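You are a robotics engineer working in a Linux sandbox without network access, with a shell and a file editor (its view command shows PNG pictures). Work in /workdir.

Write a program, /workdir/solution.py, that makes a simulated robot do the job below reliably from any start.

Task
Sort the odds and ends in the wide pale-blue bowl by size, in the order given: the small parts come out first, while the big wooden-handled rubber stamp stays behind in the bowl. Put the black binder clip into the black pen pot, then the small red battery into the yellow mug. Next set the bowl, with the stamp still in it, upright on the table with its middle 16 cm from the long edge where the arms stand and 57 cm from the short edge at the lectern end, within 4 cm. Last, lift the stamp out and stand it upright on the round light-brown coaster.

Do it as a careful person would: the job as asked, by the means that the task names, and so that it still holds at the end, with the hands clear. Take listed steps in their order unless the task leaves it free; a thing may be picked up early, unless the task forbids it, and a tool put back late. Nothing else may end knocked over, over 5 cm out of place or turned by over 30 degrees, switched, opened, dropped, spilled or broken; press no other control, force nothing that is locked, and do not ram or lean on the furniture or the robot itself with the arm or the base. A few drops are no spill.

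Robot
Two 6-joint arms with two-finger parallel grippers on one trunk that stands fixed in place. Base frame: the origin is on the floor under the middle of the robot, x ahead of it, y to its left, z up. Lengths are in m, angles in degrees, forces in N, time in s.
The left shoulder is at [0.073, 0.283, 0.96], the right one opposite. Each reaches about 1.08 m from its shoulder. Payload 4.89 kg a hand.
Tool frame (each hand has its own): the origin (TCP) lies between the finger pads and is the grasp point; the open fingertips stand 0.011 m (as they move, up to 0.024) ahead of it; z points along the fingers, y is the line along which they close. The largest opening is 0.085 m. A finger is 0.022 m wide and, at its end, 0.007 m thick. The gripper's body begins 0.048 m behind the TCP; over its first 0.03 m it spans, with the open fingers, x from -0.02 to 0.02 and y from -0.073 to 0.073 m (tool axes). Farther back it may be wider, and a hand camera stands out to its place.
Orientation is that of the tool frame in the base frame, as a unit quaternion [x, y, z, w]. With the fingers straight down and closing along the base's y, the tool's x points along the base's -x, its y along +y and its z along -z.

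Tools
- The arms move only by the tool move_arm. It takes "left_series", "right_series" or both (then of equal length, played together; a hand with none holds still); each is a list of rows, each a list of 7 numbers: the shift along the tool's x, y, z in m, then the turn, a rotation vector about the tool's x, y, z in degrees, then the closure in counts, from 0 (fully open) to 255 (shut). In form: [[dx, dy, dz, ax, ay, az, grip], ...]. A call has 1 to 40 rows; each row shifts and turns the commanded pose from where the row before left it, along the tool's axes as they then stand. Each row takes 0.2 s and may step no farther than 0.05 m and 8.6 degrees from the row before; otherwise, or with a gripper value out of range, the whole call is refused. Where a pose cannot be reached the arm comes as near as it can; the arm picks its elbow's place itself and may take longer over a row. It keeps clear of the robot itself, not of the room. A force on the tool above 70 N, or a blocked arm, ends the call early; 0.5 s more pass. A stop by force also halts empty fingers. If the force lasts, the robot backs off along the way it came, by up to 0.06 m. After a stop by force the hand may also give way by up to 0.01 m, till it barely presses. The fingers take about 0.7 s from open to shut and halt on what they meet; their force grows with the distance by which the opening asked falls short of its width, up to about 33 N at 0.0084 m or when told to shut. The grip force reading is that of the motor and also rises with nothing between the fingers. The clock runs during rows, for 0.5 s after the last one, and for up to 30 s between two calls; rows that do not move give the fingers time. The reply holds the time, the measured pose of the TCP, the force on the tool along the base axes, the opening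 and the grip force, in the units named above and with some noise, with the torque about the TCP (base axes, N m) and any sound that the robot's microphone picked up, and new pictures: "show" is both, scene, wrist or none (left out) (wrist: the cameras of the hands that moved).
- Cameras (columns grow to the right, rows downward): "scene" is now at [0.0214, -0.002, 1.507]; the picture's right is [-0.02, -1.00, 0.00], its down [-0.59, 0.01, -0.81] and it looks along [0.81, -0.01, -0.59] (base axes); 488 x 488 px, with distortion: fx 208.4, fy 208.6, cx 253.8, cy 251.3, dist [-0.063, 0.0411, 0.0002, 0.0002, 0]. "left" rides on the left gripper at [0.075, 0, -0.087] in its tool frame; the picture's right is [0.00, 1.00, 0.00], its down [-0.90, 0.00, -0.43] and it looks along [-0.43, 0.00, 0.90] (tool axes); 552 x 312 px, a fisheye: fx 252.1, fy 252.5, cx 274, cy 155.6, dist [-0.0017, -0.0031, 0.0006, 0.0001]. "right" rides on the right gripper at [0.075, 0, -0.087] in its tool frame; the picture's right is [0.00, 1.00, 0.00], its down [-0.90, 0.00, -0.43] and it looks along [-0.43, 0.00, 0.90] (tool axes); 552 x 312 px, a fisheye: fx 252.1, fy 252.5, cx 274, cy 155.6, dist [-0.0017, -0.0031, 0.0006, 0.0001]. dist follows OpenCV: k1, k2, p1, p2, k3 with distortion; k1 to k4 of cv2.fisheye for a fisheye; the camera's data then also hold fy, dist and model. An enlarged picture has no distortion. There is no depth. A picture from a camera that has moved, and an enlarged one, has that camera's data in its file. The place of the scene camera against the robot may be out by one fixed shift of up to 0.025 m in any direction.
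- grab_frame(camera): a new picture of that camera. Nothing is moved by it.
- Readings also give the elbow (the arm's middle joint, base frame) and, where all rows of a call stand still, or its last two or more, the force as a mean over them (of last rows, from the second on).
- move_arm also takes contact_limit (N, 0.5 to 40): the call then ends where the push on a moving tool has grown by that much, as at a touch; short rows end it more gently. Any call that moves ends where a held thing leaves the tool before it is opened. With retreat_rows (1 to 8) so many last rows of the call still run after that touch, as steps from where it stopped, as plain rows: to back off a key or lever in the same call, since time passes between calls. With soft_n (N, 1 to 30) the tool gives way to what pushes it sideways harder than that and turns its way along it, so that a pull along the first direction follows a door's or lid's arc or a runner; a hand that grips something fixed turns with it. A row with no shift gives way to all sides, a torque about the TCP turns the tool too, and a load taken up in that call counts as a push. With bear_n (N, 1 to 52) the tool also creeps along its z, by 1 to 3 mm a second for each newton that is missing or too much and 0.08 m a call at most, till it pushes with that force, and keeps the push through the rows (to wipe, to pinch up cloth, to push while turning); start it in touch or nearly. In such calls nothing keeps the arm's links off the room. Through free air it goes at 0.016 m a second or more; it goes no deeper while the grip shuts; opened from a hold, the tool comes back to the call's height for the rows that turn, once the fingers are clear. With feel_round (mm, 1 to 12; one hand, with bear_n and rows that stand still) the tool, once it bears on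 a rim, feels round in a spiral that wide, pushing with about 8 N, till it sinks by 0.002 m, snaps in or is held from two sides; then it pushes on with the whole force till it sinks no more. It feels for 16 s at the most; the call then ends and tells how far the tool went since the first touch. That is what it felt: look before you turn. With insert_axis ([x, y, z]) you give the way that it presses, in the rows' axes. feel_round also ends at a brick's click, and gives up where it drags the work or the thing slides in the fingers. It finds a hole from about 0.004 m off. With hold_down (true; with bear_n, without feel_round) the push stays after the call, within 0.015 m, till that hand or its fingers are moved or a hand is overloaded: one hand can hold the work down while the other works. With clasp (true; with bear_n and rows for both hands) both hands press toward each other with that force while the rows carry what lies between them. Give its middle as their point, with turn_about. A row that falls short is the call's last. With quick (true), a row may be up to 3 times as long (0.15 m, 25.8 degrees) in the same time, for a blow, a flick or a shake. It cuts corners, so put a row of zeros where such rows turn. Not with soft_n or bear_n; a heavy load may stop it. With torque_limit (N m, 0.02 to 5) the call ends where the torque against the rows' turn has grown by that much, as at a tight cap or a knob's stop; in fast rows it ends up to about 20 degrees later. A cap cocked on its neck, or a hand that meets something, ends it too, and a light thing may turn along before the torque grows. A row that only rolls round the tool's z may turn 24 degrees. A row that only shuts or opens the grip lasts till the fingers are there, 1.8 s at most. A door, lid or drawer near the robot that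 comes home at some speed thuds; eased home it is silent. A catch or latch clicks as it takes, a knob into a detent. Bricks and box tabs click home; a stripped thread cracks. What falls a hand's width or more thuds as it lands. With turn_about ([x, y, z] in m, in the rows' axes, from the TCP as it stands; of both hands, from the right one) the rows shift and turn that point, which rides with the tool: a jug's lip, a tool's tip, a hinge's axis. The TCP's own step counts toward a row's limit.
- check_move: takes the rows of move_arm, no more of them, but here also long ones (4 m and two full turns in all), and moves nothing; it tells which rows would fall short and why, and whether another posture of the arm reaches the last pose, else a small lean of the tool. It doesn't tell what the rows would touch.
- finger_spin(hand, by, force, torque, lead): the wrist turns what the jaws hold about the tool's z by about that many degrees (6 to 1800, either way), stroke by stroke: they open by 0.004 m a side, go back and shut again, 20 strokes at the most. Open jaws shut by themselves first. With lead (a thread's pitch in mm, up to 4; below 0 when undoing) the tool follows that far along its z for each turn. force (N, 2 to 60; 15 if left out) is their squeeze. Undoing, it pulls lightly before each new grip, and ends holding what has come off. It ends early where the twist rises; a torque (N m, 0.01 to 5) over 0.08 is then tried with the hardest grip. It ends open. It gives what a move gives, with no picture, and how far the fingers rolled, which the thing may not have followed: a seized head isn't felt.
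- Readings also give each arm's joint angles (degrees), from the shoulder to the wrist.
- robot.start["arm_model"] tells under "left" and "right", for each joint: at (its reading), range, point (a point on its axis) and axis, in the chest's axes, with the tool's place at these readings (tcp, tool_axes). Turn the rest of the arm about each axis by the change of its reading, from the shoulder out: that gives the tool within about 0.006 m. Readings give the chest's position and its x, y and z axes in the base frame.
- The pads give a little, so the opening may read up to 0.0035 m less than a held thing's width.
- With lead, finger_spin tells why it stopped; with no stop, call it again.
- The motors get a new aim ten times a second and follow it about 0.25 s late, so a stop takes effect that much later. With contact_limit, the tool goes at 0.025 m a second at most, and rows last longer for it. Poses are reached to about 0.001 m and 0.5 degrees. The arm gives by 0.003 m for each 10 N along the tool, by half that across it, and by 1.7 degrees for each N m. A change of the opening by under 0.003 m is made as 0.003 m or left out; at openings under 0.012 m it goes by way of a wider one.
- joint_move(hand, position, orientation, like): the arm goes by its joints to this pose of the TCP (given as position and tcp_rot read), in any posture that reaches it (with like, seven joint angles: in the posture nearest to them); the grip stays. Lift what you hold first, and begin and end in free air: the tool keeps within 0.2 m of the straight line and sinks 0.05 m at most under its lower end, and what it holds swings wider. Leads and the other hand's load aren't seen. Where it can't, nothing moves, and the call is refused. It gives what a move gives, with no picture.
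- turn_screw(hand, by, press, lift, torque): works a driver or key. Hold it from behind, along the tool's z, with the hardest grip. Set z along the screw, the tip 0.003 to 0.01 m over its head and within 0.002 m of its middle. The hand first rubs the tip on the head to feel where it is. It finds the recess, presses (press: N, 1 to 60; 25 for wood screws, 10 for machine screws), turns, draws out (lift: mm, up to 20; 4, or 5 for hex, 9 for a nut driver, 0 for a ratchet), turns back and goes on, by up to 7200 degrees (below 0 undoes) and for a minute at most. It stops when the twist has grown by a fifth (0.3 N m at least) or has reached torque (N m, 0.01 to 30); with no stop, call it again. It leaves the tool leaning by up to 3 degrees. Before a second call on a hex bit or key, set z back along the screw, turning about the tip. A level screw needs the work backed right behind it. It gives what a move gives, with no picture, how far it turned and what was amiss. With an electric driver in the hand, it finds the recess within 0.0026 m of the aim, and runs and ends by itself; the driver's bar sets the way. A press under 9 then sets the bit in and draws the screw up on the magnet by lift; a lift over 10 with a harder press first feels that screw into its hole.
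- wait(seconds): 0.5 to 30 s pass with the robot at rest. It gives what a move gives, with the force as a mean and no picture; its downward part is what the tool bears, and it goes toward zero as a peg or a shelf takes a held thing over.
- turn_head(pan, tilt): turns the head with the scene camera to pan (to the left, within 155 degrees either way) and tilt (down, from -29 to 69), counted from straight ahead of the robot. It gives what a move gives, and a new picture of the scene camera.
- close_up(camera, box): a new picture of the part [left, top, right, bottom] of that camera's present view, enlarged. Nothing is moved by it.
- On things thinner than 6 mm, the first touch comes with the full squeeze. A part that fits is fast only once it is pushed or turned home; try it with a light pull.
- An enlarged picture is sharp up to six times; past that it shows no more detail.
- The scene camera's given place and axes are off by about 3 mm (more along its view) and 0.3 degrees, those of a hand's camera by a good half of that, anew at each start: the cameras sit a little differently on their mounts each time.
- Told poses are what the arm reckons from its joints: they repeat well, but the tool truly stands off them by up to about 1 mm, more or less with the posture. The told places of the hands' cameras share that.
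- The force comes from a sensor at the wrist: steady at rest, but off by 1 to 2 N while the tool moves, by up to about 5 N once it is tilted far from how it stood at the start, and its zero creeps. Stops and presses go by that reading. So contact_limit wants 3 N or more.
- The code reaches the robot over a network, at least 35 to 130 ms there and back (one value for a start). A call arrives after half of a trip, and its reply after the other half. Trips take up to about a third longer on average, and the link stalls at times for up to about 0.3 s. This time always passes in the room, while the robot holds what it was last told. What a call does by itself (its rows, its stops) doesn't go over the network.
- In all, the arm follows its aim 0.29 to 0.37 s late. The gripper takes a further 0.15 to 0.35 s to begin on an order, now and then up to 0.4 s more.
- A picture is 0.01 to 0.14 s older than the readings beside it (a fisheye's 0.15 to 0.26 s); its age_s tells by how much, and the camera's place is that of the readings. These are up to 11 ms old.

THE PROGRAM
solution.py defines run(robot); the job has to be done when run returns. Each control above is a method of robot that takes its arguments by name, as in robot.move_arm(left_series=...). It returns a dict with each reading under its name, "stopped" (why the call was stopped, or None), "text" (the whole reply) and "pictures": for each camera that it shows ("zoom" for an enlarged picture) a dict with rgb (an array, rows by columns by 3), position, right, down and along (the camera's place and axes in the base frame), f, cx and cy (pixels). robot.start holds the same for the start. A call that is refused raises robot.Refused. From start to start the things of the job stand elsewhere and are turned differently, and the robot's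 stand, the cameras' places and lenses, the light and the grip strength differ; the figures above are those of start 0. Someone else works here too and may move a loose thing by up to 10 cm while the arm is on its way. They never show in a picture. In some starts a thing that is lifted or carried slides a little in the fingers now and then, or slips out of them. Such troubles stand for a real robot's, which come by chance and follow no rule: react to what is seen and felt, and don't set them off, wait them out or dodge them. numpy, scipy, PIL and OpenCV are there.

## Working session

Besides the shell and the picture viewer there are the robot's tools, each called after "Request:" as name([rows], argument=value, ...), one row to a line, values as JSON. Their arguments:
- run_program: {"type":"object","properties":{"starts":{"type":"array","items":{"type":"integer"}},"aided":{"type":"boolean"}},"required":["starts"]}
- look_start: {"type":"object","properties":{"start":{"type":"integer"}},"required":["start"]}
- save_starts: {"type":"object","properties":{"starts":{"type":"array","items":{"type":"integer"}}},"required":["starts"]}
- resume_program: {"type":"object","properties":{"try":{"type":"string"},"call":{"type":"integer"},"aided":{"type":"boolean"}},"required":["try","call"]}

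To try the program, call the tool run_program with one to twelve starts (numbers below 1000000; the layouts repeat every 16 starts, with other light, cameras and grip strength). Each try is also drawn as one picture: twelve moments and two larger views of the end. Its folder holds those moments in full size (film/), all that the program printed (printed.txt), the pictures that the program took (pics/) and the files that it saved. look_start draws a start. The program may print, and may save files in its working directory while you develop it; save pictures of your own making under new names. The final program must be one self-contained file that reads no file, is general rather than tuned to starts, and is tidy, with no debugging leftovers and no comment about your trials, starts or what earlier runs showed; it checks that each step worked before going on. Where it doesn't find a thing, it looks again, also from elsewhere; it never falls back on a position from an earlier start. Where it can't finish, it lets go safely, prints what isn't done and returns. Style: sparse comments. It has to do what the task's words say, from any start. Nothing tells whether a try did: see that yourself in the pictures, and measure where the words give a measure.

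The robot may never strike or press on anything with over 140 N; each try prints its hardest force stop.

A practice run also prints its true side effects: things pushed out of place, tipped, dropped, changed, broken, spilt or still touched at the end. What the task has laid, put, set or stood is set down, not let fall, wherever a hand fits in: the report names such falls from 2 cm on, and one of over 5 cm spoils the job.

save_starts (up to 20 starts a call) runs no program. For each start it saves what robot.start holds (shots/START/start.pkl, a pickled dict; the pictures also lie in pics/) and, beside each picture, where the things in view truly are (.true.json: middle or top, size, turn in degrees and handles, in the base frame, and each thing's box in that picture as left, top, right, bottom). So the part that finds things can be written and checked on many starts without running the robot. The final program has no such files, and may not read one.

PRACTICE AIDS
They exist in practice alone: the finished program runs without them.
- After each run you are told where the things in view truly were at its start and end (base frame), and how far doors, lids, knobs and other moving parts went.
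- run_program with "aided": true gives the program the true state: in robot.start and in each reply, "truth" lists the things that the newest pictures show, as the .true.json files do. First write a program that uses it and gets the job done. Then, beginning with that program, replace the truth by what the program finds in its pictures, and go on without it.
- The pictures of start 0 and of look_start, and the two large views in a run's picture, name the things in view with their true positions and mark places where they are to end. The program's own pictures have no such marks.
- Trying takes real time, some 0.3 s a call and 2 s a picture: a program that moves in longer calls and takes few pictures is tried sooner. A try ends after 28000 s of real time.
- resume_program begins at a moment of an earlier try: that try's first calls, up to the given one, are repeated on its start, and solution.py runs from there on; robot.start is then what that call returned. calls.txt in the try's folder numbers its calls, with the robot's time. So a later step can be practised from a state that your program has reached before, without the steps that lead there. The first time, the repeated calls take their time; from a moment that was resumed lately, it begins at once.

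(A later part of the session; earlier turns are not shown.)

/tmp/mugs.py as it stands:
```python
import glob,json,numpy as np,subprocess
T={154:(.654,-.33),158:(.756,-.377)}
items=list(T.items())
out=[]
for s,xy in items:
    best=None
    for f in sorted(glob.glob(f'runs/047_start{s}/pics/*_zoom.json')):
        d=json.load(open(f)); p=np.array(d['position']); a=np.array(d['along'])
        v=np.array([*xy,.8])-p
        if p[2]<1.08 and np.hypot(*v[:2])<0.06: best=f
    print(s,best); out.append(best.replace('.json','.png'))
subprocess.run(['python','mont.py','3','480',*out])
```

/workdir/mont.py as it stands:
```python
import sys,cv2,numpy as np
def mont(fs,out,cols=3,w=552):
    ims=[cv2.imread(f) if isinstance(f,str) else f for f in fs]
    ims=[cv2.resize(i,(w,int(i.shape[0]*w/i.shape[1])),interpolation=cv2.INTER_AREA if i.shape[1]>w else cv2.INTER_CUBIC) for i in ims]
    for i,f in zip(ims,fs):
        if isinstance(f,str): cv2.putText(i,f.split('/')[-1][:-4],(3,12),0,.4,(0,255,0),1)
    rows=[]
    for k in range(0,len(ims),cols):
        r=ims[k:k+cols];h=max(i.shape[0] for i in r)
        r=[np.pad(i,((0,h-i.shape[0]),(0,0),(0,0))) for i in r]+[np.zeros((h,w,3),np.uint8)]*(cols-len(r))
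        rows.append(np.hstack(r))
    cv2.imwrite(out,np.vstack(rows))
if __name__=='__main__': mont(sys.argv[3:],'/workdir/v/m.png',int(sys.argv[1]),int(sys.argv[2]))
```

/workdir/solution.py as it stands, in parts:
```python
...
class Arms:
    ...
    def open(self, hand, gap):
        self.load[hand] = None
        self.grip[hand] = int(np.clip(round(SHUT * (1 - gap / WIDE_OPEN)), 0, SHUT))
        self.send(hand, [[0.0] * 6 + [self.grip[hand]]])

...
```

View /workdir/v/m.png

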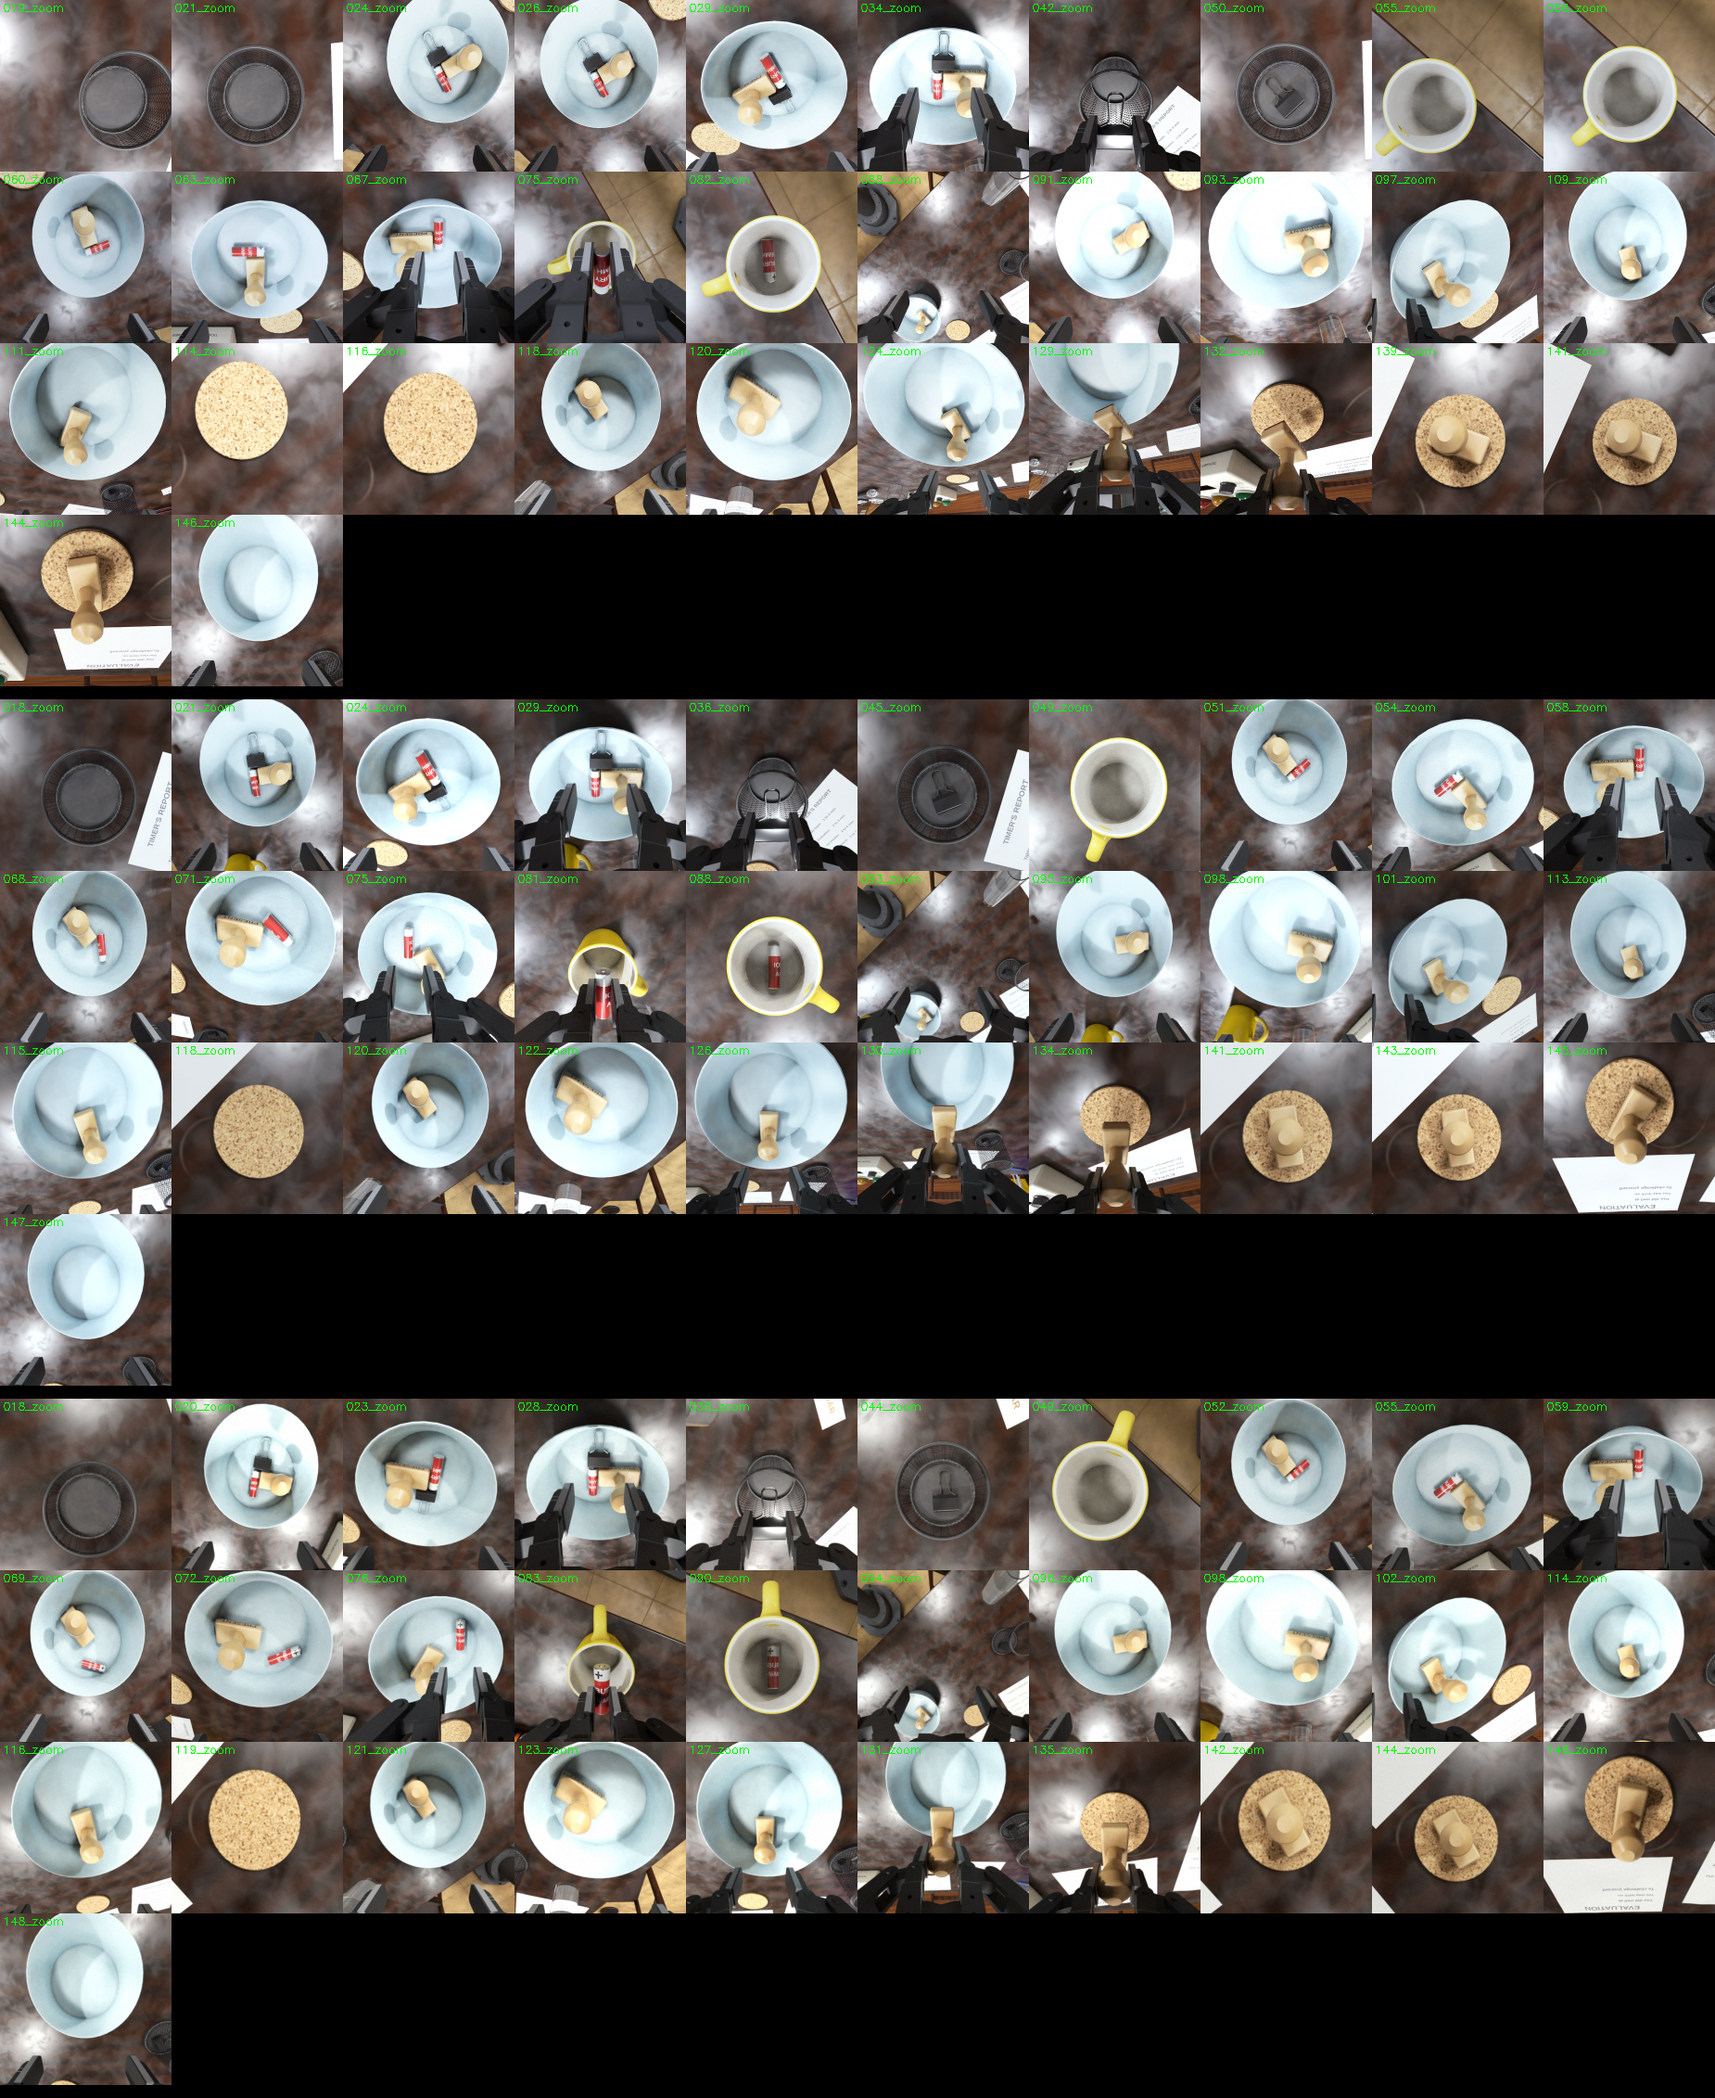

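Request:
run_program(starts=[160,161,162,163,164,165,166,167,168,169,170,171])

```text
start 160: the program ran to its end; ended at 272 s after 111 calls; force stops 0; side effects: none; picture: runs/048_start160/film.png
truly, at the start (base frame, m): binder clip middle [0.85, 0.038, 0.762], turned -1.0 degrees; pen pot middle [0.936, 0.173, 0.799], turned -68.0 degrees; rechargeable cell middle [0.841, -0.016, 0.761], turned 0.0 degrees; mug middle [0.743, -0.335, 0.797], turned -32.0 degrees; rinsing bowl middle [0.85, 0.0, 0.783], turned 0.0 degrees; meeting table top [0.94, -0.243, 0.75], turned 0.0 degrees; rubber stamp middle [0.881, -0.005, 0.792], turned 0.0 degrees; coaster middle [1.028, 0.041, 0.753], turned -114.0 degrees; water glass middle [0.71, 0.43, 0.81], turned 0.0 degrees
truly, at the end (base frame, m): binder clip middle [0.931, 0.181, 0.762], turned 54.0 degrees; pen pot middle [0.937, 0.174, 0.799], turned -68.0 degrees; mug middle [0.743, -0.335, 0.797], turned -32.0 degrees; rinsing bowl middle [0.736, 0.21, 0.783], turned -1.0 degrees; meeting table top [0.94, -0.243, 0.75], turned 0.0 degrees; rubber stamp middle [1.028, 0.041, 0.794], turned 99.0 degrees; coaster middle [1.028, 0.041, 0.753], turned -114.0 degrees; water glass middle [0.71, 0.43, 0.81], turned 0.0 degrees
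truly, parts that move: phone stopwatch key slides from 0 (shut) to 1 (open) mm: -0 at the start, -0 to -0 on the way, -0 at the end; speech length dial turns from 0 (shut) to 180 (open) degrees: 0 at the start, 0 to 0 on the way, 0 at the end; start and stop key slides from 0 (shut) to 2 (open) mm: -0 at the start, -0 to -0 on the way, -0 at the end; timer power switch slides from 0 (shut) to 12 (open) mm: 0 at the start, 0 to 0 on the way, 0 at the end; reset key slides from 0 (shut) to 2 (open) mm: -0 at the start, -0 to -0 on the way, -0 at the end
All done.

start 161: the program ran to its end; ended at 255 s after 108 calls; force stops 0; side effects: none; picture: runs/048_start161/film.png
truly, at the start (base frame, m): binder clip middle [0.85, 0.038, 0.762], turned -1.0 degrees; pen pot middle [0.936, 0.223, 0.799], turned -140.0 degrees; rechargeable cell middle [0.841, -0.016, 0.761], turned 0.0 degrees; mug middle [0.777, -0.301, 0.797], turned -142.0 degrees; rinsing bowl middle [0.85, 0.0, 0.783], turned 0.0 degrees; meeting table top [0.94, -0.243, 0.75], turned 0.0 degrees; rubber stamp middle [0.881, -0.005, 0.792], turned 0.0 degrees; coaster middle [1.032, 0.036, 0.753], turned 173.0 degrees; water glass middle [0.71, 0.43, 0.81], turned 0.0 degrees
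truly, at the end (base frame, m): binder clip middle [0.928, 0.227, 0.762], turned 35.0 degrees; pen pot middle [0.934, 0.222, 0.799], turned -139.0 degrees; rechargeable cell middle [0.795, -0.298, 0.764], turned -31.0 degrees; mug middle [0.777, -0.301, 0.797], turned -142.0 degrees; rinsing bowl middle [0.736, 0.212, 0.783], turned 1.0 degrees; meeting table top [0.94, -0.243, 0.75], turned 0.0 degrees; rubber stamp middle [1.03, 0.035, 0.794], turned 100.0 degrees; coaster middle [1.032, 0.036, 0.753], turned 173.0 degrees; water glass middle [0.71, 0.43, 0.81], turned 0.0 degrees
truly, parts that move: phone stopwatch key slides from 0 (shut) to 1 (open) mm: -0 at the start, -0 to -0 on the way, -0 at the end; speech length dial turns from 0 (shut) to 180 (open) degrees: 0 at the start, 0 to 0 on the way, 0 at the end; start and stop key slides from 0 (shut) to 2 (open) mm: -0 at the start, -0 to -0 on the way, -0 at the end; reset key slides from 0 (shut) to 2 (open) mm: -0 at the start, -0 to -0 on the way, -0 at the end; timer power switch slides from 0 (shut) to 12 (open) mm: 0 at the start, 0 to 0 on the way, 0 at the end
All done.

start 162: the program ran to its end; ended at 268 s after 105 calls; force stops 0; side effects: none; picture: runs/048_start162/film.png
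truly, at the start (base frame, m): binder clip middle [0.8, 0.088, 0.762], turned -1.0 degrees; pen pot middle [0.968, 0.235, 0.799], turned -48.0 degrees; rechargeable cell middle [0.791, 0.034, 0.761], turned 0.0 degrees; mug middle [0.644, -0.323, 0.797], turned -44.0 degrees; rinsing bowl middle [0.8, 0.05, 0.783], turned 0.0 degrees; meeting table top [0.89, -0.192, 0.75], turned 0.0 degrees; rubber stamp middle [0.831, 0.045, 0.792], turned 0.0 degrees; coaster middle [0.97, 0.101, 0.753], turned 71.0 degrees
truly, at the end (base frame, m): binder clip middle [0.969, 0.227, 0.779], turned 31.0 degrees; pen pot middle [0.965, 0.234, 0.799], turned -47.0 degrees; mug middle [0.644, -0.324, 0.797], turned -44.0 degrees; rinsing bowl middle [0.696, 0.261, 0.783], turned -3.0 degrees; meeting table top [0.89, -0.192, 0.75], turned 0.0 degrees; rubber stamp middle [0.97, 0.099, 0.794], turned 5.0 degrees; coaster middle [0.97, 0.101, 0.753], turned 71.0 degrees; water glass middle [0.66, 0.48, 0.81], turned 0.0 degrees; agenda middle [0.66, 0.632, 0.75], its own corners [[0.562, 0.549, 0.751], [0.771, 0.567, 0.75], [0.758, 0.715, 0.75], [0.549, 0.697, 0.75]], 100% lying open
truly, parts that move: phone stopwatch key slides from 0 (shut) to 1 (open) mm: -0 at the start, -0 to -0 on the way, -0 at the end; speech length dial turns from 0 (shut) to 180 (open) degrees: 0 at the start, 0 to 0 on the way, 0 at the end; start and stop key slides from 0 (shut) to 2 (open) mm: -0 at the start, -0 to -0 on the way, -0 at the end; reset key slides from 0 (shut) to 2 (open) mm: -0 at the start, -0 to -0 on the way, -0 at the end
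All done.

start 163: the program ran to its end; ended at 252 s after 105 calls; force stops 0; side effects: none; picture: runs/048_start163/film.png
truly, at the start (base frame, m): binder clip middle [0.75, 0.138, 0.762], turned -1.0 degrees; pen pot middle [0.837, 0.418, 0.799], turned 93.0 degrees; rechargeable cell middle [0.741, 0.084, 0.761], turned 0.0 degrees; mug middle [0.669, -0.093, 0.797], turned -98.0 degrees; rinsing bowl middle [0.75, 0.1, 0.783], turned 0.0 degrees; meeting table top [0.84, -0.143, 0.75], turned 0.0 degrees; rubber stamp middle [0.781, 0.095, 0.792], turned 0.0 degrees; coaster middle [0.931, 0.188, 0.753], turned -173.0 degrees; water glass middle [0.61, 0.53, 0.81], turned 0.0 degrees
truly, at the end (base frame, m): binder clip middle [0.831, 0.424, 0.762], turned 31.0 degrees; pen pot middle [0.835, 0.416, 0.799], turned 93.0 degrees; rechargeable cell middle [0.659, -0.069, 0.764], turned -27.0 degrees; mug middle [0.669, -0.093, 0.797], turned -98.0 degrees; rinsing bowl middle [0.64, 0.312, 0.783], turned 0.0 degrees; meeting table top [0.84, -0.143, 0.75], turned 0.0 degrees; rubber stamp middle [0.932, 0.188, 0.794], turned -31.0 degrees; coaster middle [0.931, 0.188, 0.753], turned -173.0 degrees; water glass middle [0.61, 0.53, 0.81], turned 0.0 degrees; bell plunger middle [0.6, -0.75, 0.809], slid to -0.0 (shut 0.0, open 0.006); agenda middle [0.61, 0.682, 0.75], its own corners [[0.512, 0.599, 0.751], [0.721, 0.617, 0.75], [0.708, 0.765, 0.75], [0.499, 0.747, 0.75]], 100% lying open
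truly, parts that move: bell plunger slides from 0 (shut) to 6 (open) mm: -0 at the start, -0 to -0 on the way, -0 at the end; phone stopwatch key slides from 0 (shut) to 1 (open) mm: -0 at the start, -0 to -0 on the way, -0 at the end; speech length dial turns from 0 (shut) to 180 (open) degrees: 0 at the start, 0 to 0 on the way, 0 at the end; start and stop key slides from 0 (shut) to 2 (open) mm: -0 at the start, -0 to -0 on the way, -0 at the end; timer power switch slides from 0 (shut) to 12 (open) mm: 0 at the start, 0 to 0 on the way, 0 at the end; reset key slides from 0 (shut) to 2 (open) mm: -0 at the start, -0 to -0 on the way, -0 at the end
All done.

start 164: the program ran to its end; ended at 265 s after 105 calls; force stops 0; side effects: none; picture: runs/048_start164/film.png
truly, at the start (base frame, m): binder clip middle [0.8, 0.088, 0.762], turned -1.0 degrees; pen pot middle [0.857, 0.442, 0.799], turned -100.0 degrees; rechargeable cell middle [0.791, 0.034, 0.761], turned 0.0 degrees; mug middle [0.643, -0.114, 0.797], turned -145.0 degrees; rinsing bowl middle [0.8, 0.05, 0.783], turned 0.0 degrees; meeting table top [0.89, -0.192, 0.75], turned 0.0 degrees; rubber stamp middle [0.831, 0.045, 0.792], turned 0.0 degrees; coaster middle [0.99, 0.055, 0.753], turned 0.0 degrees; water glass middle [0.66, 0.48, 0.81], turned 0.0 degrees; tall glass middle [0.88, -0.2, 0.825], turned 0.0 degrees
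truly, at the end (base frame, m): binder clip middle [0.855, 0.449, 0.762], turned 33.0 degrees; pen pot middle [0.855, 0.441, 0.799], turned -101.0 degrees; rechargeable cell middle [0.665, -0.108, 0.764], turned 27.0 degrees; mug middle [0.643, -0.114, 0.797], turned -145.0 degrees; rinsing bowl middle [0.693, 0.258, 0.783], turned -4.0 degrees; meeting table top [0.89, -0.192, 0.75], turned 0.0 degrees; rubber stamp middle [0.988, 0.053, 0.794], turned 0.0 degrees; coaster middle [0.99, 0.055, 0.753], turned 0.0 degrees; water glass middle [0.66, 0.48, 0.81], turned 0.0 degrees; agenda middle [0.66, 0.632, 0.75], its own corners [[0.562, 0.549, 0.751], [0.771, 0.567, 0.75], [0.758, 0.715, 0.75], [0.549, 0.697, 0.75]], 100% lying open
truly, parts that move: phone stopwatch key slides from 0 (shut) to 1 (open) mm: -0 at the start, -0 to -0 on the way, -0 at the end; speech length dial turns from 0 (shut) to 180 (open) degrees: 0 at the start, 0 to 0 on the way, 0 at the end; start and stop key slides from 0 (shut) to 2 (open) mm: -0 at the start, -0 to -0 on the way, -0 at the end; timer power switch slides from 0 (shut) to 12 (open) mm: 0 at the start, 0 to 0 on the way, 0 at the end; reset key slides from 0 (shut) to 2 (open) mm: -0 at the start, -0 to -0 on the way, -0 at the end
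All done.

start 165: the program ran to its end; ended at 251 s after 107 calls; force stops 0; side effects: none; picture: runs/048_start165/film.png
truly, at the start (base frame, m): binder clip middle [0.75, 0.138, 0.762], turned -1.0 degrees; pen pot middle [0.852, 0.378, 0.799], turned -176.0 degrees; rechargeable cell middle [0.741, 0.084, 0.761], turned 0.0 degrees; mug middle [0.535, -0.025, 0.797], turned 114.0 degrees; rinsing bowl middle [0.75, 0.1, 0.783], turned 0.0 degrees; meeting table top [0.84, -0.143, 0.75], turned 0.0 degrees; rubber stamp middle [0.781, 0.095, 0.792], turned 0.0 degrees; coaster middle [0.938, 0.244, 0.753], turned -81.0 degrees; water glass middle [0.61, 0.53, 0.81], turned 0.0 degrees; tall glass middle [0.83, -0.15, 0.825], turned 0.0 degrees
truly, at the end (base frame, m): binder clip middle [0.85, 0.386, 0.762], turned 13.0 degrees; pen pot middle [0.852, 0.378, 0.799], turned -176.0 degrees; rechargeable cell middle [0.535, -0.037, 0.764], turned -36.0 degrees; mug middle [0.535, -0.025, 0.797], turned 114.0 degrees; rinsing bowl middle [0.646, 0.307, 0.783], turned -4.0 degrees; meeting table top [0.84, -0.143, 0.75], turned 0.0 degrees; rubber stamp middle [0.938, 0.243, 0.794], turned -30.0 degrees; coaster middle [0.938, 0.244, 0.753], turned -81.0 degrees; water glass middle [0.61, 0.53, 0.81], turned 0.0 degrees; bell plunger middle [0.6, -0.75, 0.809], slid to -0.0 (shut 0.0, open 0.006); agenda middle [0.61, 0.682, 0.75], its own corners [[0.512, 0.599, 0.751], [0.721, 0.617, 0.75], [0.708, 0.765, 0.75], [0.499, 0.747, 0.75]], 100% lying open
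truly, parts that move: bell plunger slides from 0 (shut) to 6 (open) mm: -0 at the start, -0 to -0 on the way, -0 at the end; phone stopwatch key slides from 0 (shut) to 1 (open) mm: -0 at the start, -0 to -0 on the way, -0 at the end; speech length dial turns from 0 (shut) to 180 (open) degrees: 0 at the start, 0 to 0 on the way, 0 at the end; start and stop key slides from 0 (shut) to 2 (open) mm: -0 at the start, -0 to -0 on the way, -0 at the end; timer power switch slides from 0 (shut) to 12 (open) mm: 0 at the start, 0 to 0 on the way, 0 at the end; reset key slides from 0 (shut) to 2 (open) mm: -0 at the start, -0 to -0 on the way, -0 at the end
All done.

start 166: the program ran to its end; ended at 255 s after 104 calls; force stops 0; side effects: none; picture: runs/048_start166/film.png
truly, at the start (base frame, m): binder clip middle [0.85, 0.088, 0.762], turned -1.0 degrees; pen pot middle [0.92, 0.419, 0.799], turned 22.0 degrees; rechargeable cell middle [0.841, 0.034, 0.761], turned 0.0 degrees; mug middle [0.634, -0.315, 0.797], turned -11.0 degrees; rinsing bowl middle [0.85, 0.05, 0.783], turned 0.0 degrees; meeting table top [0.94, -0.192, 0.75], turned 0.0 degrees; rubber stamp middle [0.881, 0.045, 0.792], turned 0.0 degrees; coaster middle [1.021, 0.105, 0.753], turned -41.0 degrees; water glass middle [0.71, 0.48, 0.81], turned 0.0 degrees
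truly, at the end (base frame, m): binder clip middle [0.917, 0.422, 0.762], turned 8.0 degrees; pen pot middle [0.92, 0.419, 0.799], turned 22.0 degrees; rechargeable cell middle [0.621, -0.319, 0.764], turned -30.0 degrees; mug middle [0.633, -0.315, 0.797], turned -11.0 degrees; rinsing bowl middle [0.745, 0.261, 0.783], turned -4.0 degrees; meeting table top [0.94, -0.192, 0.75], turned 0.0 degrees; rubber stamp middle [1.021, 0.105, 0.794], turned 19.0 degrees; coaster middle [1.021, 0.105, 0.753], turned -41.0 degrees; water glass middle [0.71, 0.48, 0.81], turned 0.0 degrees
truly, parts that move: phone stopwatch key slides from 0 (shut) to 1 (open) mm: -0 at the start, -0 to -0 on the way, -0 at the end; speech length dial turns from 0 (shut) to 180 (open) degrees: 0 at the start, 0 to 0 on the way, 0 at the end; timer power switch slides from 0 (shut) to 12 (open) mm: 0 at the start, 0 to 0 on the way, 0 at the end; start and stop key slides from 0 (shut) to 2 (open) mm: -0 at the start, -0 to -0 on the way, -0 at the end
All done.

start 167: the program ran to its end; ended at 259 s after 105 calls; force stops 0; side effects: none; picture: runs/048_start167/film.png
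truly, at the start (base frame, m): binder clip middle [0.8, 0.138, 0.762], turned -1.0 degrees; pen pot middle [0.82, 0.5, 0.799], turned -177.0 degrees; rechargeable cell middle [0.791, 0.084, 0.761], turned 0.0 degrees; mug middle [0.646, -0.073, 0.797], turned 50.0 degrees; rinsing bowl middle [0.8, 0.1, 0.783], turned 0.0 degrees; meeting table top [0.89, -0.143, 0.75], turned 0.0 degrees; rubber stamp middle [0.831, 0.095, 0.792], turned 0.0 degrees; coaster middle [0.991, 0.202, 0.753], turned -88.0 degrees; water glass middle [0.66, 0.53, 0.81], turned 0.0 degrees
truly, at the end (base frame, m): binder clip middle [0.822, 0.505, 0.762], turned 27.0 degrees; pen pot middle [0.821, 0.501, 0.799], turned -177.0 degrees; mug middle [0.646, -0.073, 0.797], turned 50.0 degrees; rinsing bowl middle [0.686, 0.317, 0.783], turned 5.0 degrees; meeting table top [0.89, -0.143, 0.75], turned 0.0 degrees; rubber stamp middle [0.992, 0.202, 0.794], turned 0.0 degrees; coaster middle [0.991, 0.202, 0.753], turned -88.0 degrees; water glass middle [0.66, 0.53, 0.81], turned 0.0 degrees
truly, parts that move: bell plunger slides from 0 (shut) to 6 (open) mm: -0 at the start, -0 to -0 on the way, -0 at the end; phone stopwatch key slides from 0 (shut) to 1 (open) mm: -0 at the start, -0 to -0 on the way, -0 at the end; speech length dial turns from 0 (shut) to 180 (open) degrees: 0 at the start, 0 to 0 on the way, 0 at the end; start and stop key slides from 0 (shut) to 2 (open) mm: -0 at the start, -0 to -0 on the way, -0 at the end; reset key slides from 0 (shut) to 2 (open) mm: -0 at the start, -0 to -0 on the way, -0 at the end; timer power switch slides from 0 (shut) to 12 (open) mm: 0 at the start, 0 to 0 on the way, 0 at the end
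All done.

start 168: the program ran to its end; ended at 262 s after 106 calls; force stops 0; side effects: none; picture: runs/048_start168/film.png
truly, at the start (base frame, m): binder clip middle [0.85, 0.138, 0.762], turned -1.0 degrees; pen pot middle [0.933, 0.262, 0.799], turned 176.0 degrees; rechargeable cell middle [0.841, 0.084, 0.761], turned 0.0 degrees; mug middle [0.749, -0.347, 0.797], turned -110.0 degrees; rinsing bowl middle [0.85, 0.1, 0.783], turned 0.0 degrees; meeting table top [0.94, -0.143, 0.75], turned 0.0 degrees; rubber stamp middle [0.881, 0.095, 0.792], turned 0.0 degrees; coaster middle [1.04, 0.105, 0.753], turned 0.0 degrees; water glass middle [0.71, 0.53, 0.81], turned 0.0 degrees
truly, at the end (base frame, m): binder clip middle [0.927, 0.27, 0.762], turned 10.0 degrees; pen pot middle [0.929, 0.261, 0.799], turned 175.0 degrees; mug middle [0.749, -0.347, 0.797], turned -109.0 degrees; rinsing bowl middle [0.735, 0.312, 0.783], turned 6.0 degrees; meeting table top [0.94, -0.143, 0.75], turned 0.0 degrees; rubber stamp middle [1.04, 0.105, 0.794], turned 20.0 degrees; coaster middle [1.04, 0.105, 0.753], turned 0.0 degrees; water glass middle [0.71, 0.53, 0.81], turned 0.0 degrees
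truly, parts that move: phone stopwatch key slides from 0 (shut) to 1 (open) mm: -0 at the start, -0 to -0 on the way, -0 at the end; speech length dial turns from 0 (shut) to 180 (open) degrees: 0 at the start, 0 to 0 on the way, 0 at the end; start and stop key slides from 0 (shut) to 2 (open) mm: -0 at the start, -0 to -0 on the way, -0 at the end; reset key slides from 0 (shut) to 2 (open) mm: -0 at the start, -0 to -0 on the way, -0 at the end; bell plunger slides from 0 (shut) to 6 (open) mm: -0 at the start, -0 to -0 on the way, -0 at the end; timer power switch slides from 0 (shut) to 12 (open) mm: 0 at the start, 0 to 0 on the way, 0 at the end
All done.

start 169: the program ran to its end; ended at 264 s after 107 calls; force stops 0; side effects: none; picture: runs/048_start169/film.png
truly, at the start (base frame, m): binder clip middle [0.85, 0.038, 0.762], turned -1.0 degrees; pen pot middle [0.952, 0.395, 0.799], turned -69.0 degrees; rechargeable cell middle [0.841, -0.016, 0.761], turned 0.0 degrees; mug middle [0.745, -0.168, 0.797], turned 115.0 degrees; rinsing bowl middle [0.85, 0.0, 0.783], turned 0.0 degrees; meeting table top [0.94, -0.243, 0.75], turned 0.0 degrees; rubber stamp middle [0.881, -0.005, 0.792], turned 0.0 degrees; coaster middle [0.94, 0.157, 0.753], turned 8.0 degrees; water glass middle [0.71, 0.43, 0.81], turned 0.0 degrees
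truly, at the end (base frame, m): binder clip middle [0.949, 0.401, 0.762], turned 29.0 degrees; pen pot middle [0.952, 0.395, 0.799], turned -70.0 degrees; rechargeable cell middle [0.743, -0.176, 0.764], turned 140.0 degrees; mug middle [0.744, -0.168, 0.797], turned 115.0 degrees; rinsing bowl middle [0.741, 0.208, 0.783], turned -3.0 degrees; meeting table top [0.94, -0.243, 0.75], turned 0.0 degrees; rubber stamp middle [0.94, 0.156, 0.794], turned -1.0 degrees; coaster middle [0.94, 0.157, 0.753], turned 8.0 degrees; water glass middle [0.71, 0.43, 0.81], turned 0.0 degrees
truly, parts that move: phone stopwatch key slides from 0 (shut) to 1 (open) mm: -0 at the start, -0 to -0 on the way, -0 at the end; speech length dial turns from 0 (shut) to 180 (open) degrees: 0 at the start, 0 to 0 on the way, 0 at the end; start and stop key slides from 0 (shut) to 2 (open) mm: -0 at the start, -0 to -0 on the way, -0 at the end; timer power switch slides from 0 (shut) to 12 (open) mm: 0 at the start, 0 to 0 on the way, 0 at the end
All done.

start 170: the program ran to its end; ended at 260 s after 105 calls; force stops 0; side effects: none; picture: runs/048_start170/film.png
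truly, at the start (base frame, m): binder clip middle [0.8, 0.088, 0.762], turned -1.0 degrees; pen pot middle [0.871, 0.413, 0.799], turned -19.0 degrees; rechargeable cell middle [0.791, 0.034, 0.761], turned 0.0 degrees; mug middle [0.654, -0.33, 0.797], turned 77.0 degrees; rinsing bowl middle [0.8, 0.05, 0.783], turned 0.0 degrees; meeting table top [0.89, -0.192, 0.75], turned 0.0 degrees; rubber stamp middle [0.831, 0.045, 0.792], turned 0.0 degrees; coaster middle [0.966, 0.086, 0.753], turned 0.0 degrees; water glass middle [0.66, 0.48, 0.81], turned 0.0 degrees; agenda middle [0.66, 0.632, 0.75], its own corners [[0.562, 0.549, 0.751], [0.771, 0.567, 0.75], [0.758, 0.715, 0.75], [0.549, 0.697, 0.75]], 100% lying open; sugar sachet middle [0.815, 0.575, 0.752], turned -35.0 degrees
truly, at the end (base frame, m): binder clip middle [0.867, 0.421, 0.774], turned 25.0 degrees; pen pot middle [0.87, 0.413, 0.799], turned -19.0 degrees; rechargeable cell middle [0.644, -0.339, 0.764], turned -31.0 degrees; mug middle [0.654, -0.33, 0.797], turned 77.0 degrees; rinsing bowl middle [0.695, 0.259, 0.783], turned -4.0 degrees; meeting table top [0.89, -0.192, 0.75], turned 0.0 degrees; rubber stamp middle [0.966, 0.086, 0.794], turned 1.0 degrees; coaster middle [0.966, 0.086, 0.753], turned 0.0 degrees; water glass middle [0.66, 0.48, 0.81], turned 0.0 degrees; agenda middle [0.66, 0.632, 0.75], its own corners [[0.562, 0.549, 0.751], [0.771, 0.567, 0.75], [0.758, 0.715, 0.75], [0.549, 0.697, 0.75]], 100% lying open
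truly, parts that move: phone stopwatch key slides from 0 (shut) to 1 (open) mm: -0 at the start, -0 to -0 on the way, -0 at the end; speech length dial turns from 0 (shut) to 180 (open) degrees: 0 at the start, 0 to 0 on the way, 0 at the end; start and stop key slides from 0 (shut) to 2 (open) mm: -0 at the start, -0 to -0 on the way, -0 at the end; timer power switch slides from 0 (shut) to 12 (open) mm: 0 at the start, 0 to 0 on the way, 0 at the end; reset key slides from 0 (shut) to 2 (open) mm: -0 at the start, -0 to -0 on the way, -0 at the end
All done.

start 171: the program ran to its end; ended at 352 s after 146 calls; force stops 0; side effects: none; picture: runs/048_start171/film.png
truly, at the start (base frame, m): binder clip middle [0.8, 0.088, 0.762], turned -1.0 degrees; pen pot middle [0.864, 0.421, 0.799], turned -22.0 degrees; rechargeable cell middle [0.791, 0.034, 0.761], turned 0.0 degrees; mug middle [0.672, -0.12, 0.797], turned -11.0 degrees; rinsing bowl middle [0.8, 0.05, 0.783], turned 0.0 degrees; meeting table top [0.89, -0.192, 0.75], turned 0.0 degrees; rubber stamp middle [0.831, 0.045, 0.792], turned 0.0 degrees; coaster middle [0.987, 0.114, 0.753], turned 163.0 degrees; water glass middle [0.66, 0.48, 0.81], turned 0.0 degrees; agenda middle [0.66, 0.632, 0.75], its own corners [[0.562, 0.549, 0.751], [0.771, 0.567, 0.75], [0.758, 0.715, 0.75], [0.549, 0.697, 0.75]], 100% lying open; sugar sachet middle [0.815, 0.575, 0.752], turned -35.0 degrees
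truly, at the end (base frame, m): binder clip middle [0.862, 0.425, 0.762], turned 34.0 degrees; pen pot middle [0.864, 0.421, 0.799], turned -22.0 degrees; rechargeable cell middle [0.661, -0.11, 0.764], turned 35.0 degrees; mug middle [0.672, -0.121, 0.797], turned -11.0 degrees; rinsing bowl middle [0.696, 0.26, 0.783], turned -5.0 degrees; meeting table top [0.89, -0.192, 0.75], turned 0.0 degrees; rubber stamp middle [0.988, 0.111, 0.794], turned 0.0 degrees; coaster middle [0.987, 0.114, 0.753], turned 163.0 degrees; water glass middle [0.66, 0.48, 0.81], turned 0.0 degrees; agenda middle [0.66, 0.632, 0.75], its own corners [[0.562, 0.549, 0.751], [0.771, 0.567, 0.75], [0.758, 0.715, 0.75], [0.549, 0.697, 0.75]], 100% lying open
truly, parts that move: phone stopwatch key slides from 0 (shut) to 1 (open) mm: -0 at the start, -0 to -0 on the way, -0 at the end; speech length dial turns from 0 (shut) to 180 (open) degrees: 0 at the start, 0 to 0 on the way, 0 at the end; start and stop key slides from 0 (shut) to 2 (open) mm: -0 at the start, -0 to -0 on the way, -0 at the end; timer power switch slides from 0 (shut) to 12 (open) mm: 0 at the start, 0 to 0 on the way, 0 at the end; reset key slides from 0 (shut) to 2 (open) mm: -0 at the start, -0 to -0 on the way, -0 at the end
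All done.
```

```bash
cd /workdir; python mont.py 10 185 $(ls runs/048_start171/pics/*_zoom.png | sed -n 6,60p) && cp v/m.png v/m171.png; sed -i 's/^T=.*/T={160:(.743,-.335),162:(.644,-.324),167:(.646,-.073),168:(.749,-.347)}/; s/^items=.*/items=list(T.items())+[(162,(.965,.234)),(170,(.87,.413))]/; s/047_start/048_start/' /tmp/mugs.py; python /tmp/mugs.py; cmp solution.py /tmp/final_v3.py && echo same; for d in runs/047_* runs/048_*; do echo $d $(ls $d/pics/*_zoom.png | wc -l) $(cat $d/printed.txt | tr '\n' ' '); done
```

```text
160 runs/048_start160/pics/069_zoom.json
162 runs/048_start162/pics/071_zoom.json
167 runs/048_start167/pics/072_zoom.json
168 runs/048_start168/pics/070_zoom.json
162 runs/048_start162/pics/043_zoom.json
170 runs/048_start170/pics/042_zoom.json
same
runs/047_start148 33 All done.
runs/047_start149 33 All done.
runs/047_start150 37 All done.
runs/047_start151 34 All done.
runs/047_start152 34 All done.
runs/047_start153 35 All done.
runs/047_start154 34 All done.
runs/047_start155 36 All done.
runs/047_start156 34 All done.
runs/047_start157 36 All done.
runs/047_start158 43 All done.
runs/047_start159 36 All done.
runs/048_start160 35 All done.
runs/048_start161 33 All done.
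runs/048_start162 33 All done.
runs/048_start163 33 All done.
runs/048_start164 33 All done.
runs/048_start165 34 All done.
runs/048_start166 33 All done.
runs/048_start167 33 All done.
runs/048_start168 33 All done.
runs/048_start169 34 All done.
runs/048_start170 33 All done.
runs/048_start171 47 All done.
```

View /workdir/v/m171.png

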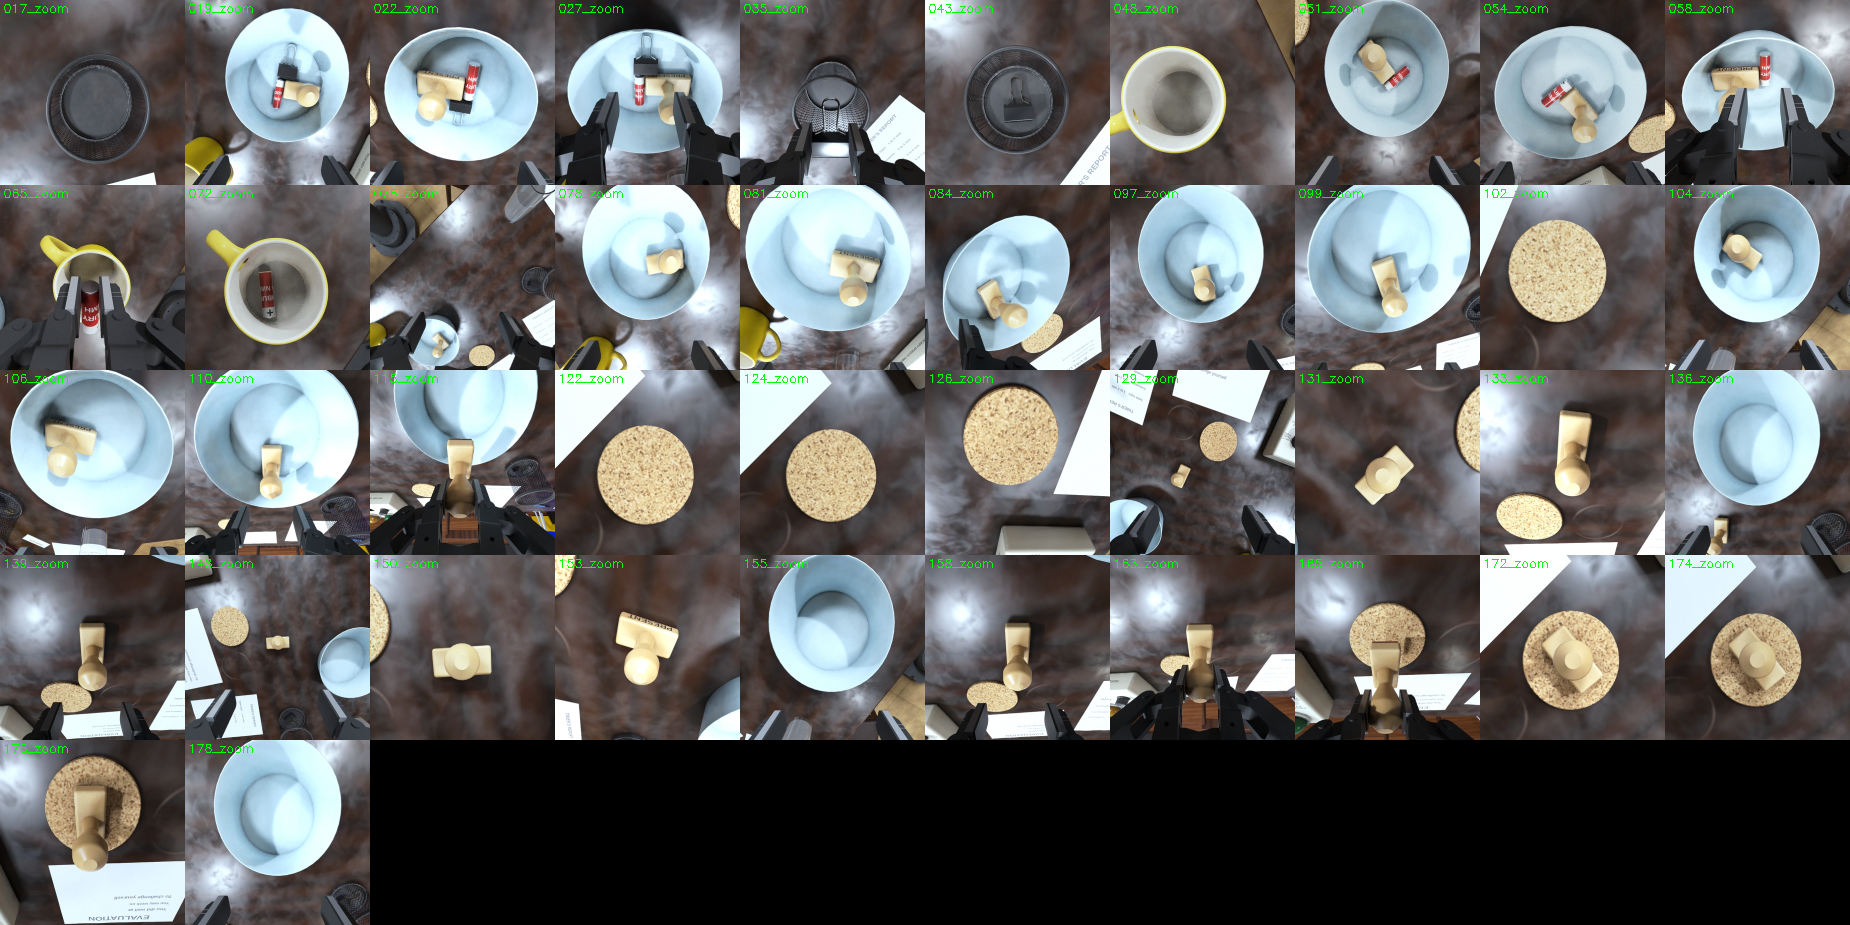

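View /workdir/v/m.png

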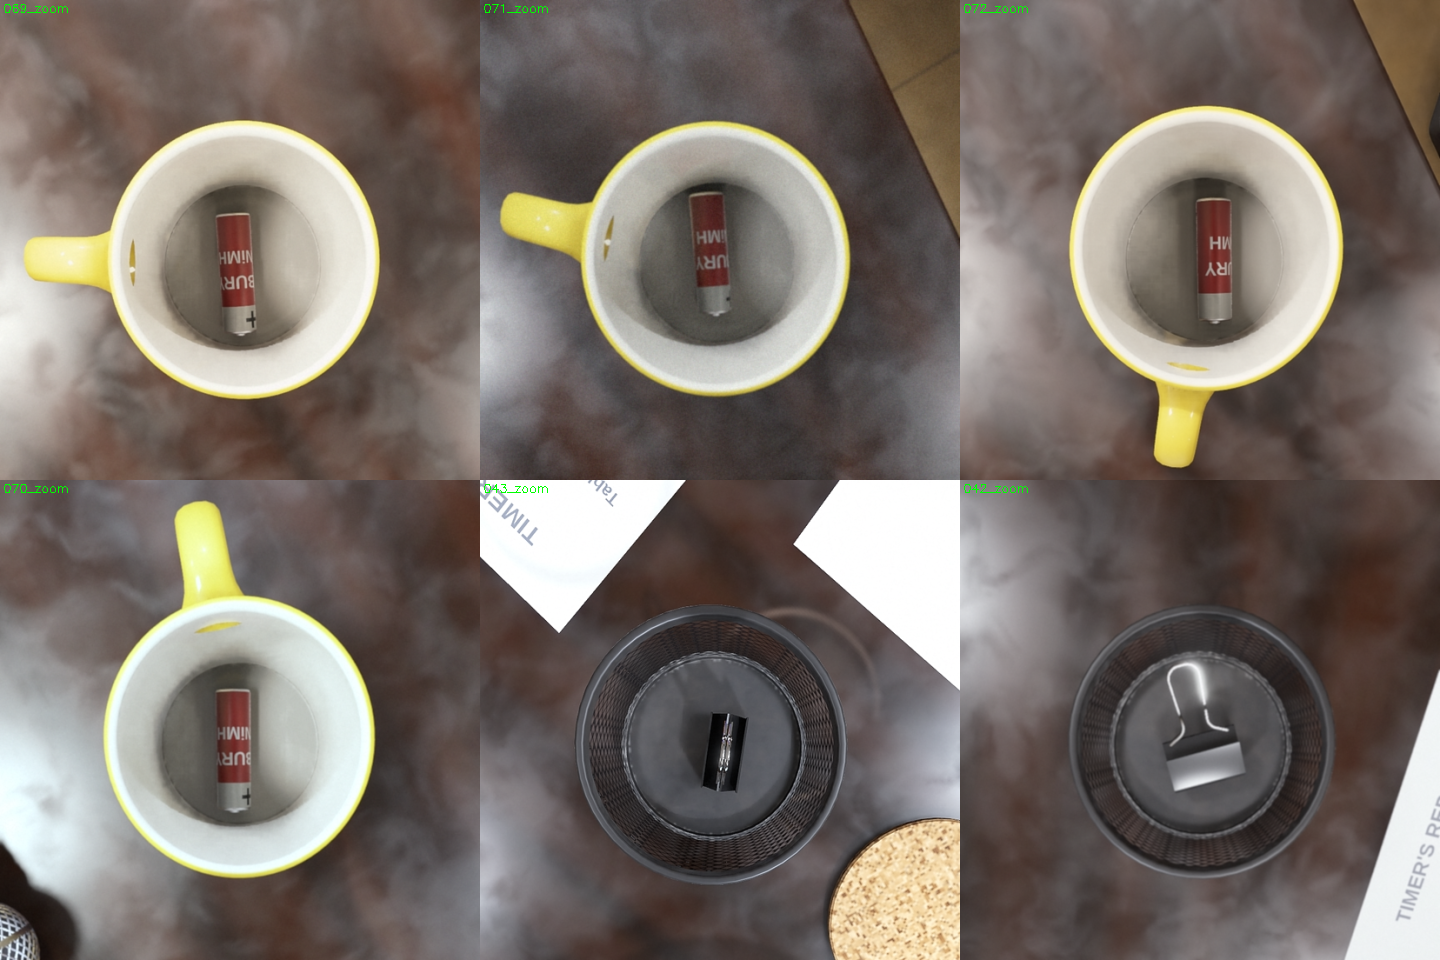

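```bash
cd /workdir && cmp solution.py /tmp/final_v3.py && echo identical && python -c "import ast;ast.parse(open('solution.py').read());print('parses')" && wc -l solution.py && grep -nE "open\(|truth|pickle|imwrite|\.save\(" solution.py | head
```

```text
identical
parses
1760 solution.py
1101:    def open(self, hand, gap):
1621:        self.arms.open(hand, grasp.gap)
1727:        self.arms.open(hand, gap)
1743:            self.arms.open(hand, grasp.gap)
1746:        self.arms.open(hand, WIDE_OPEN)
```

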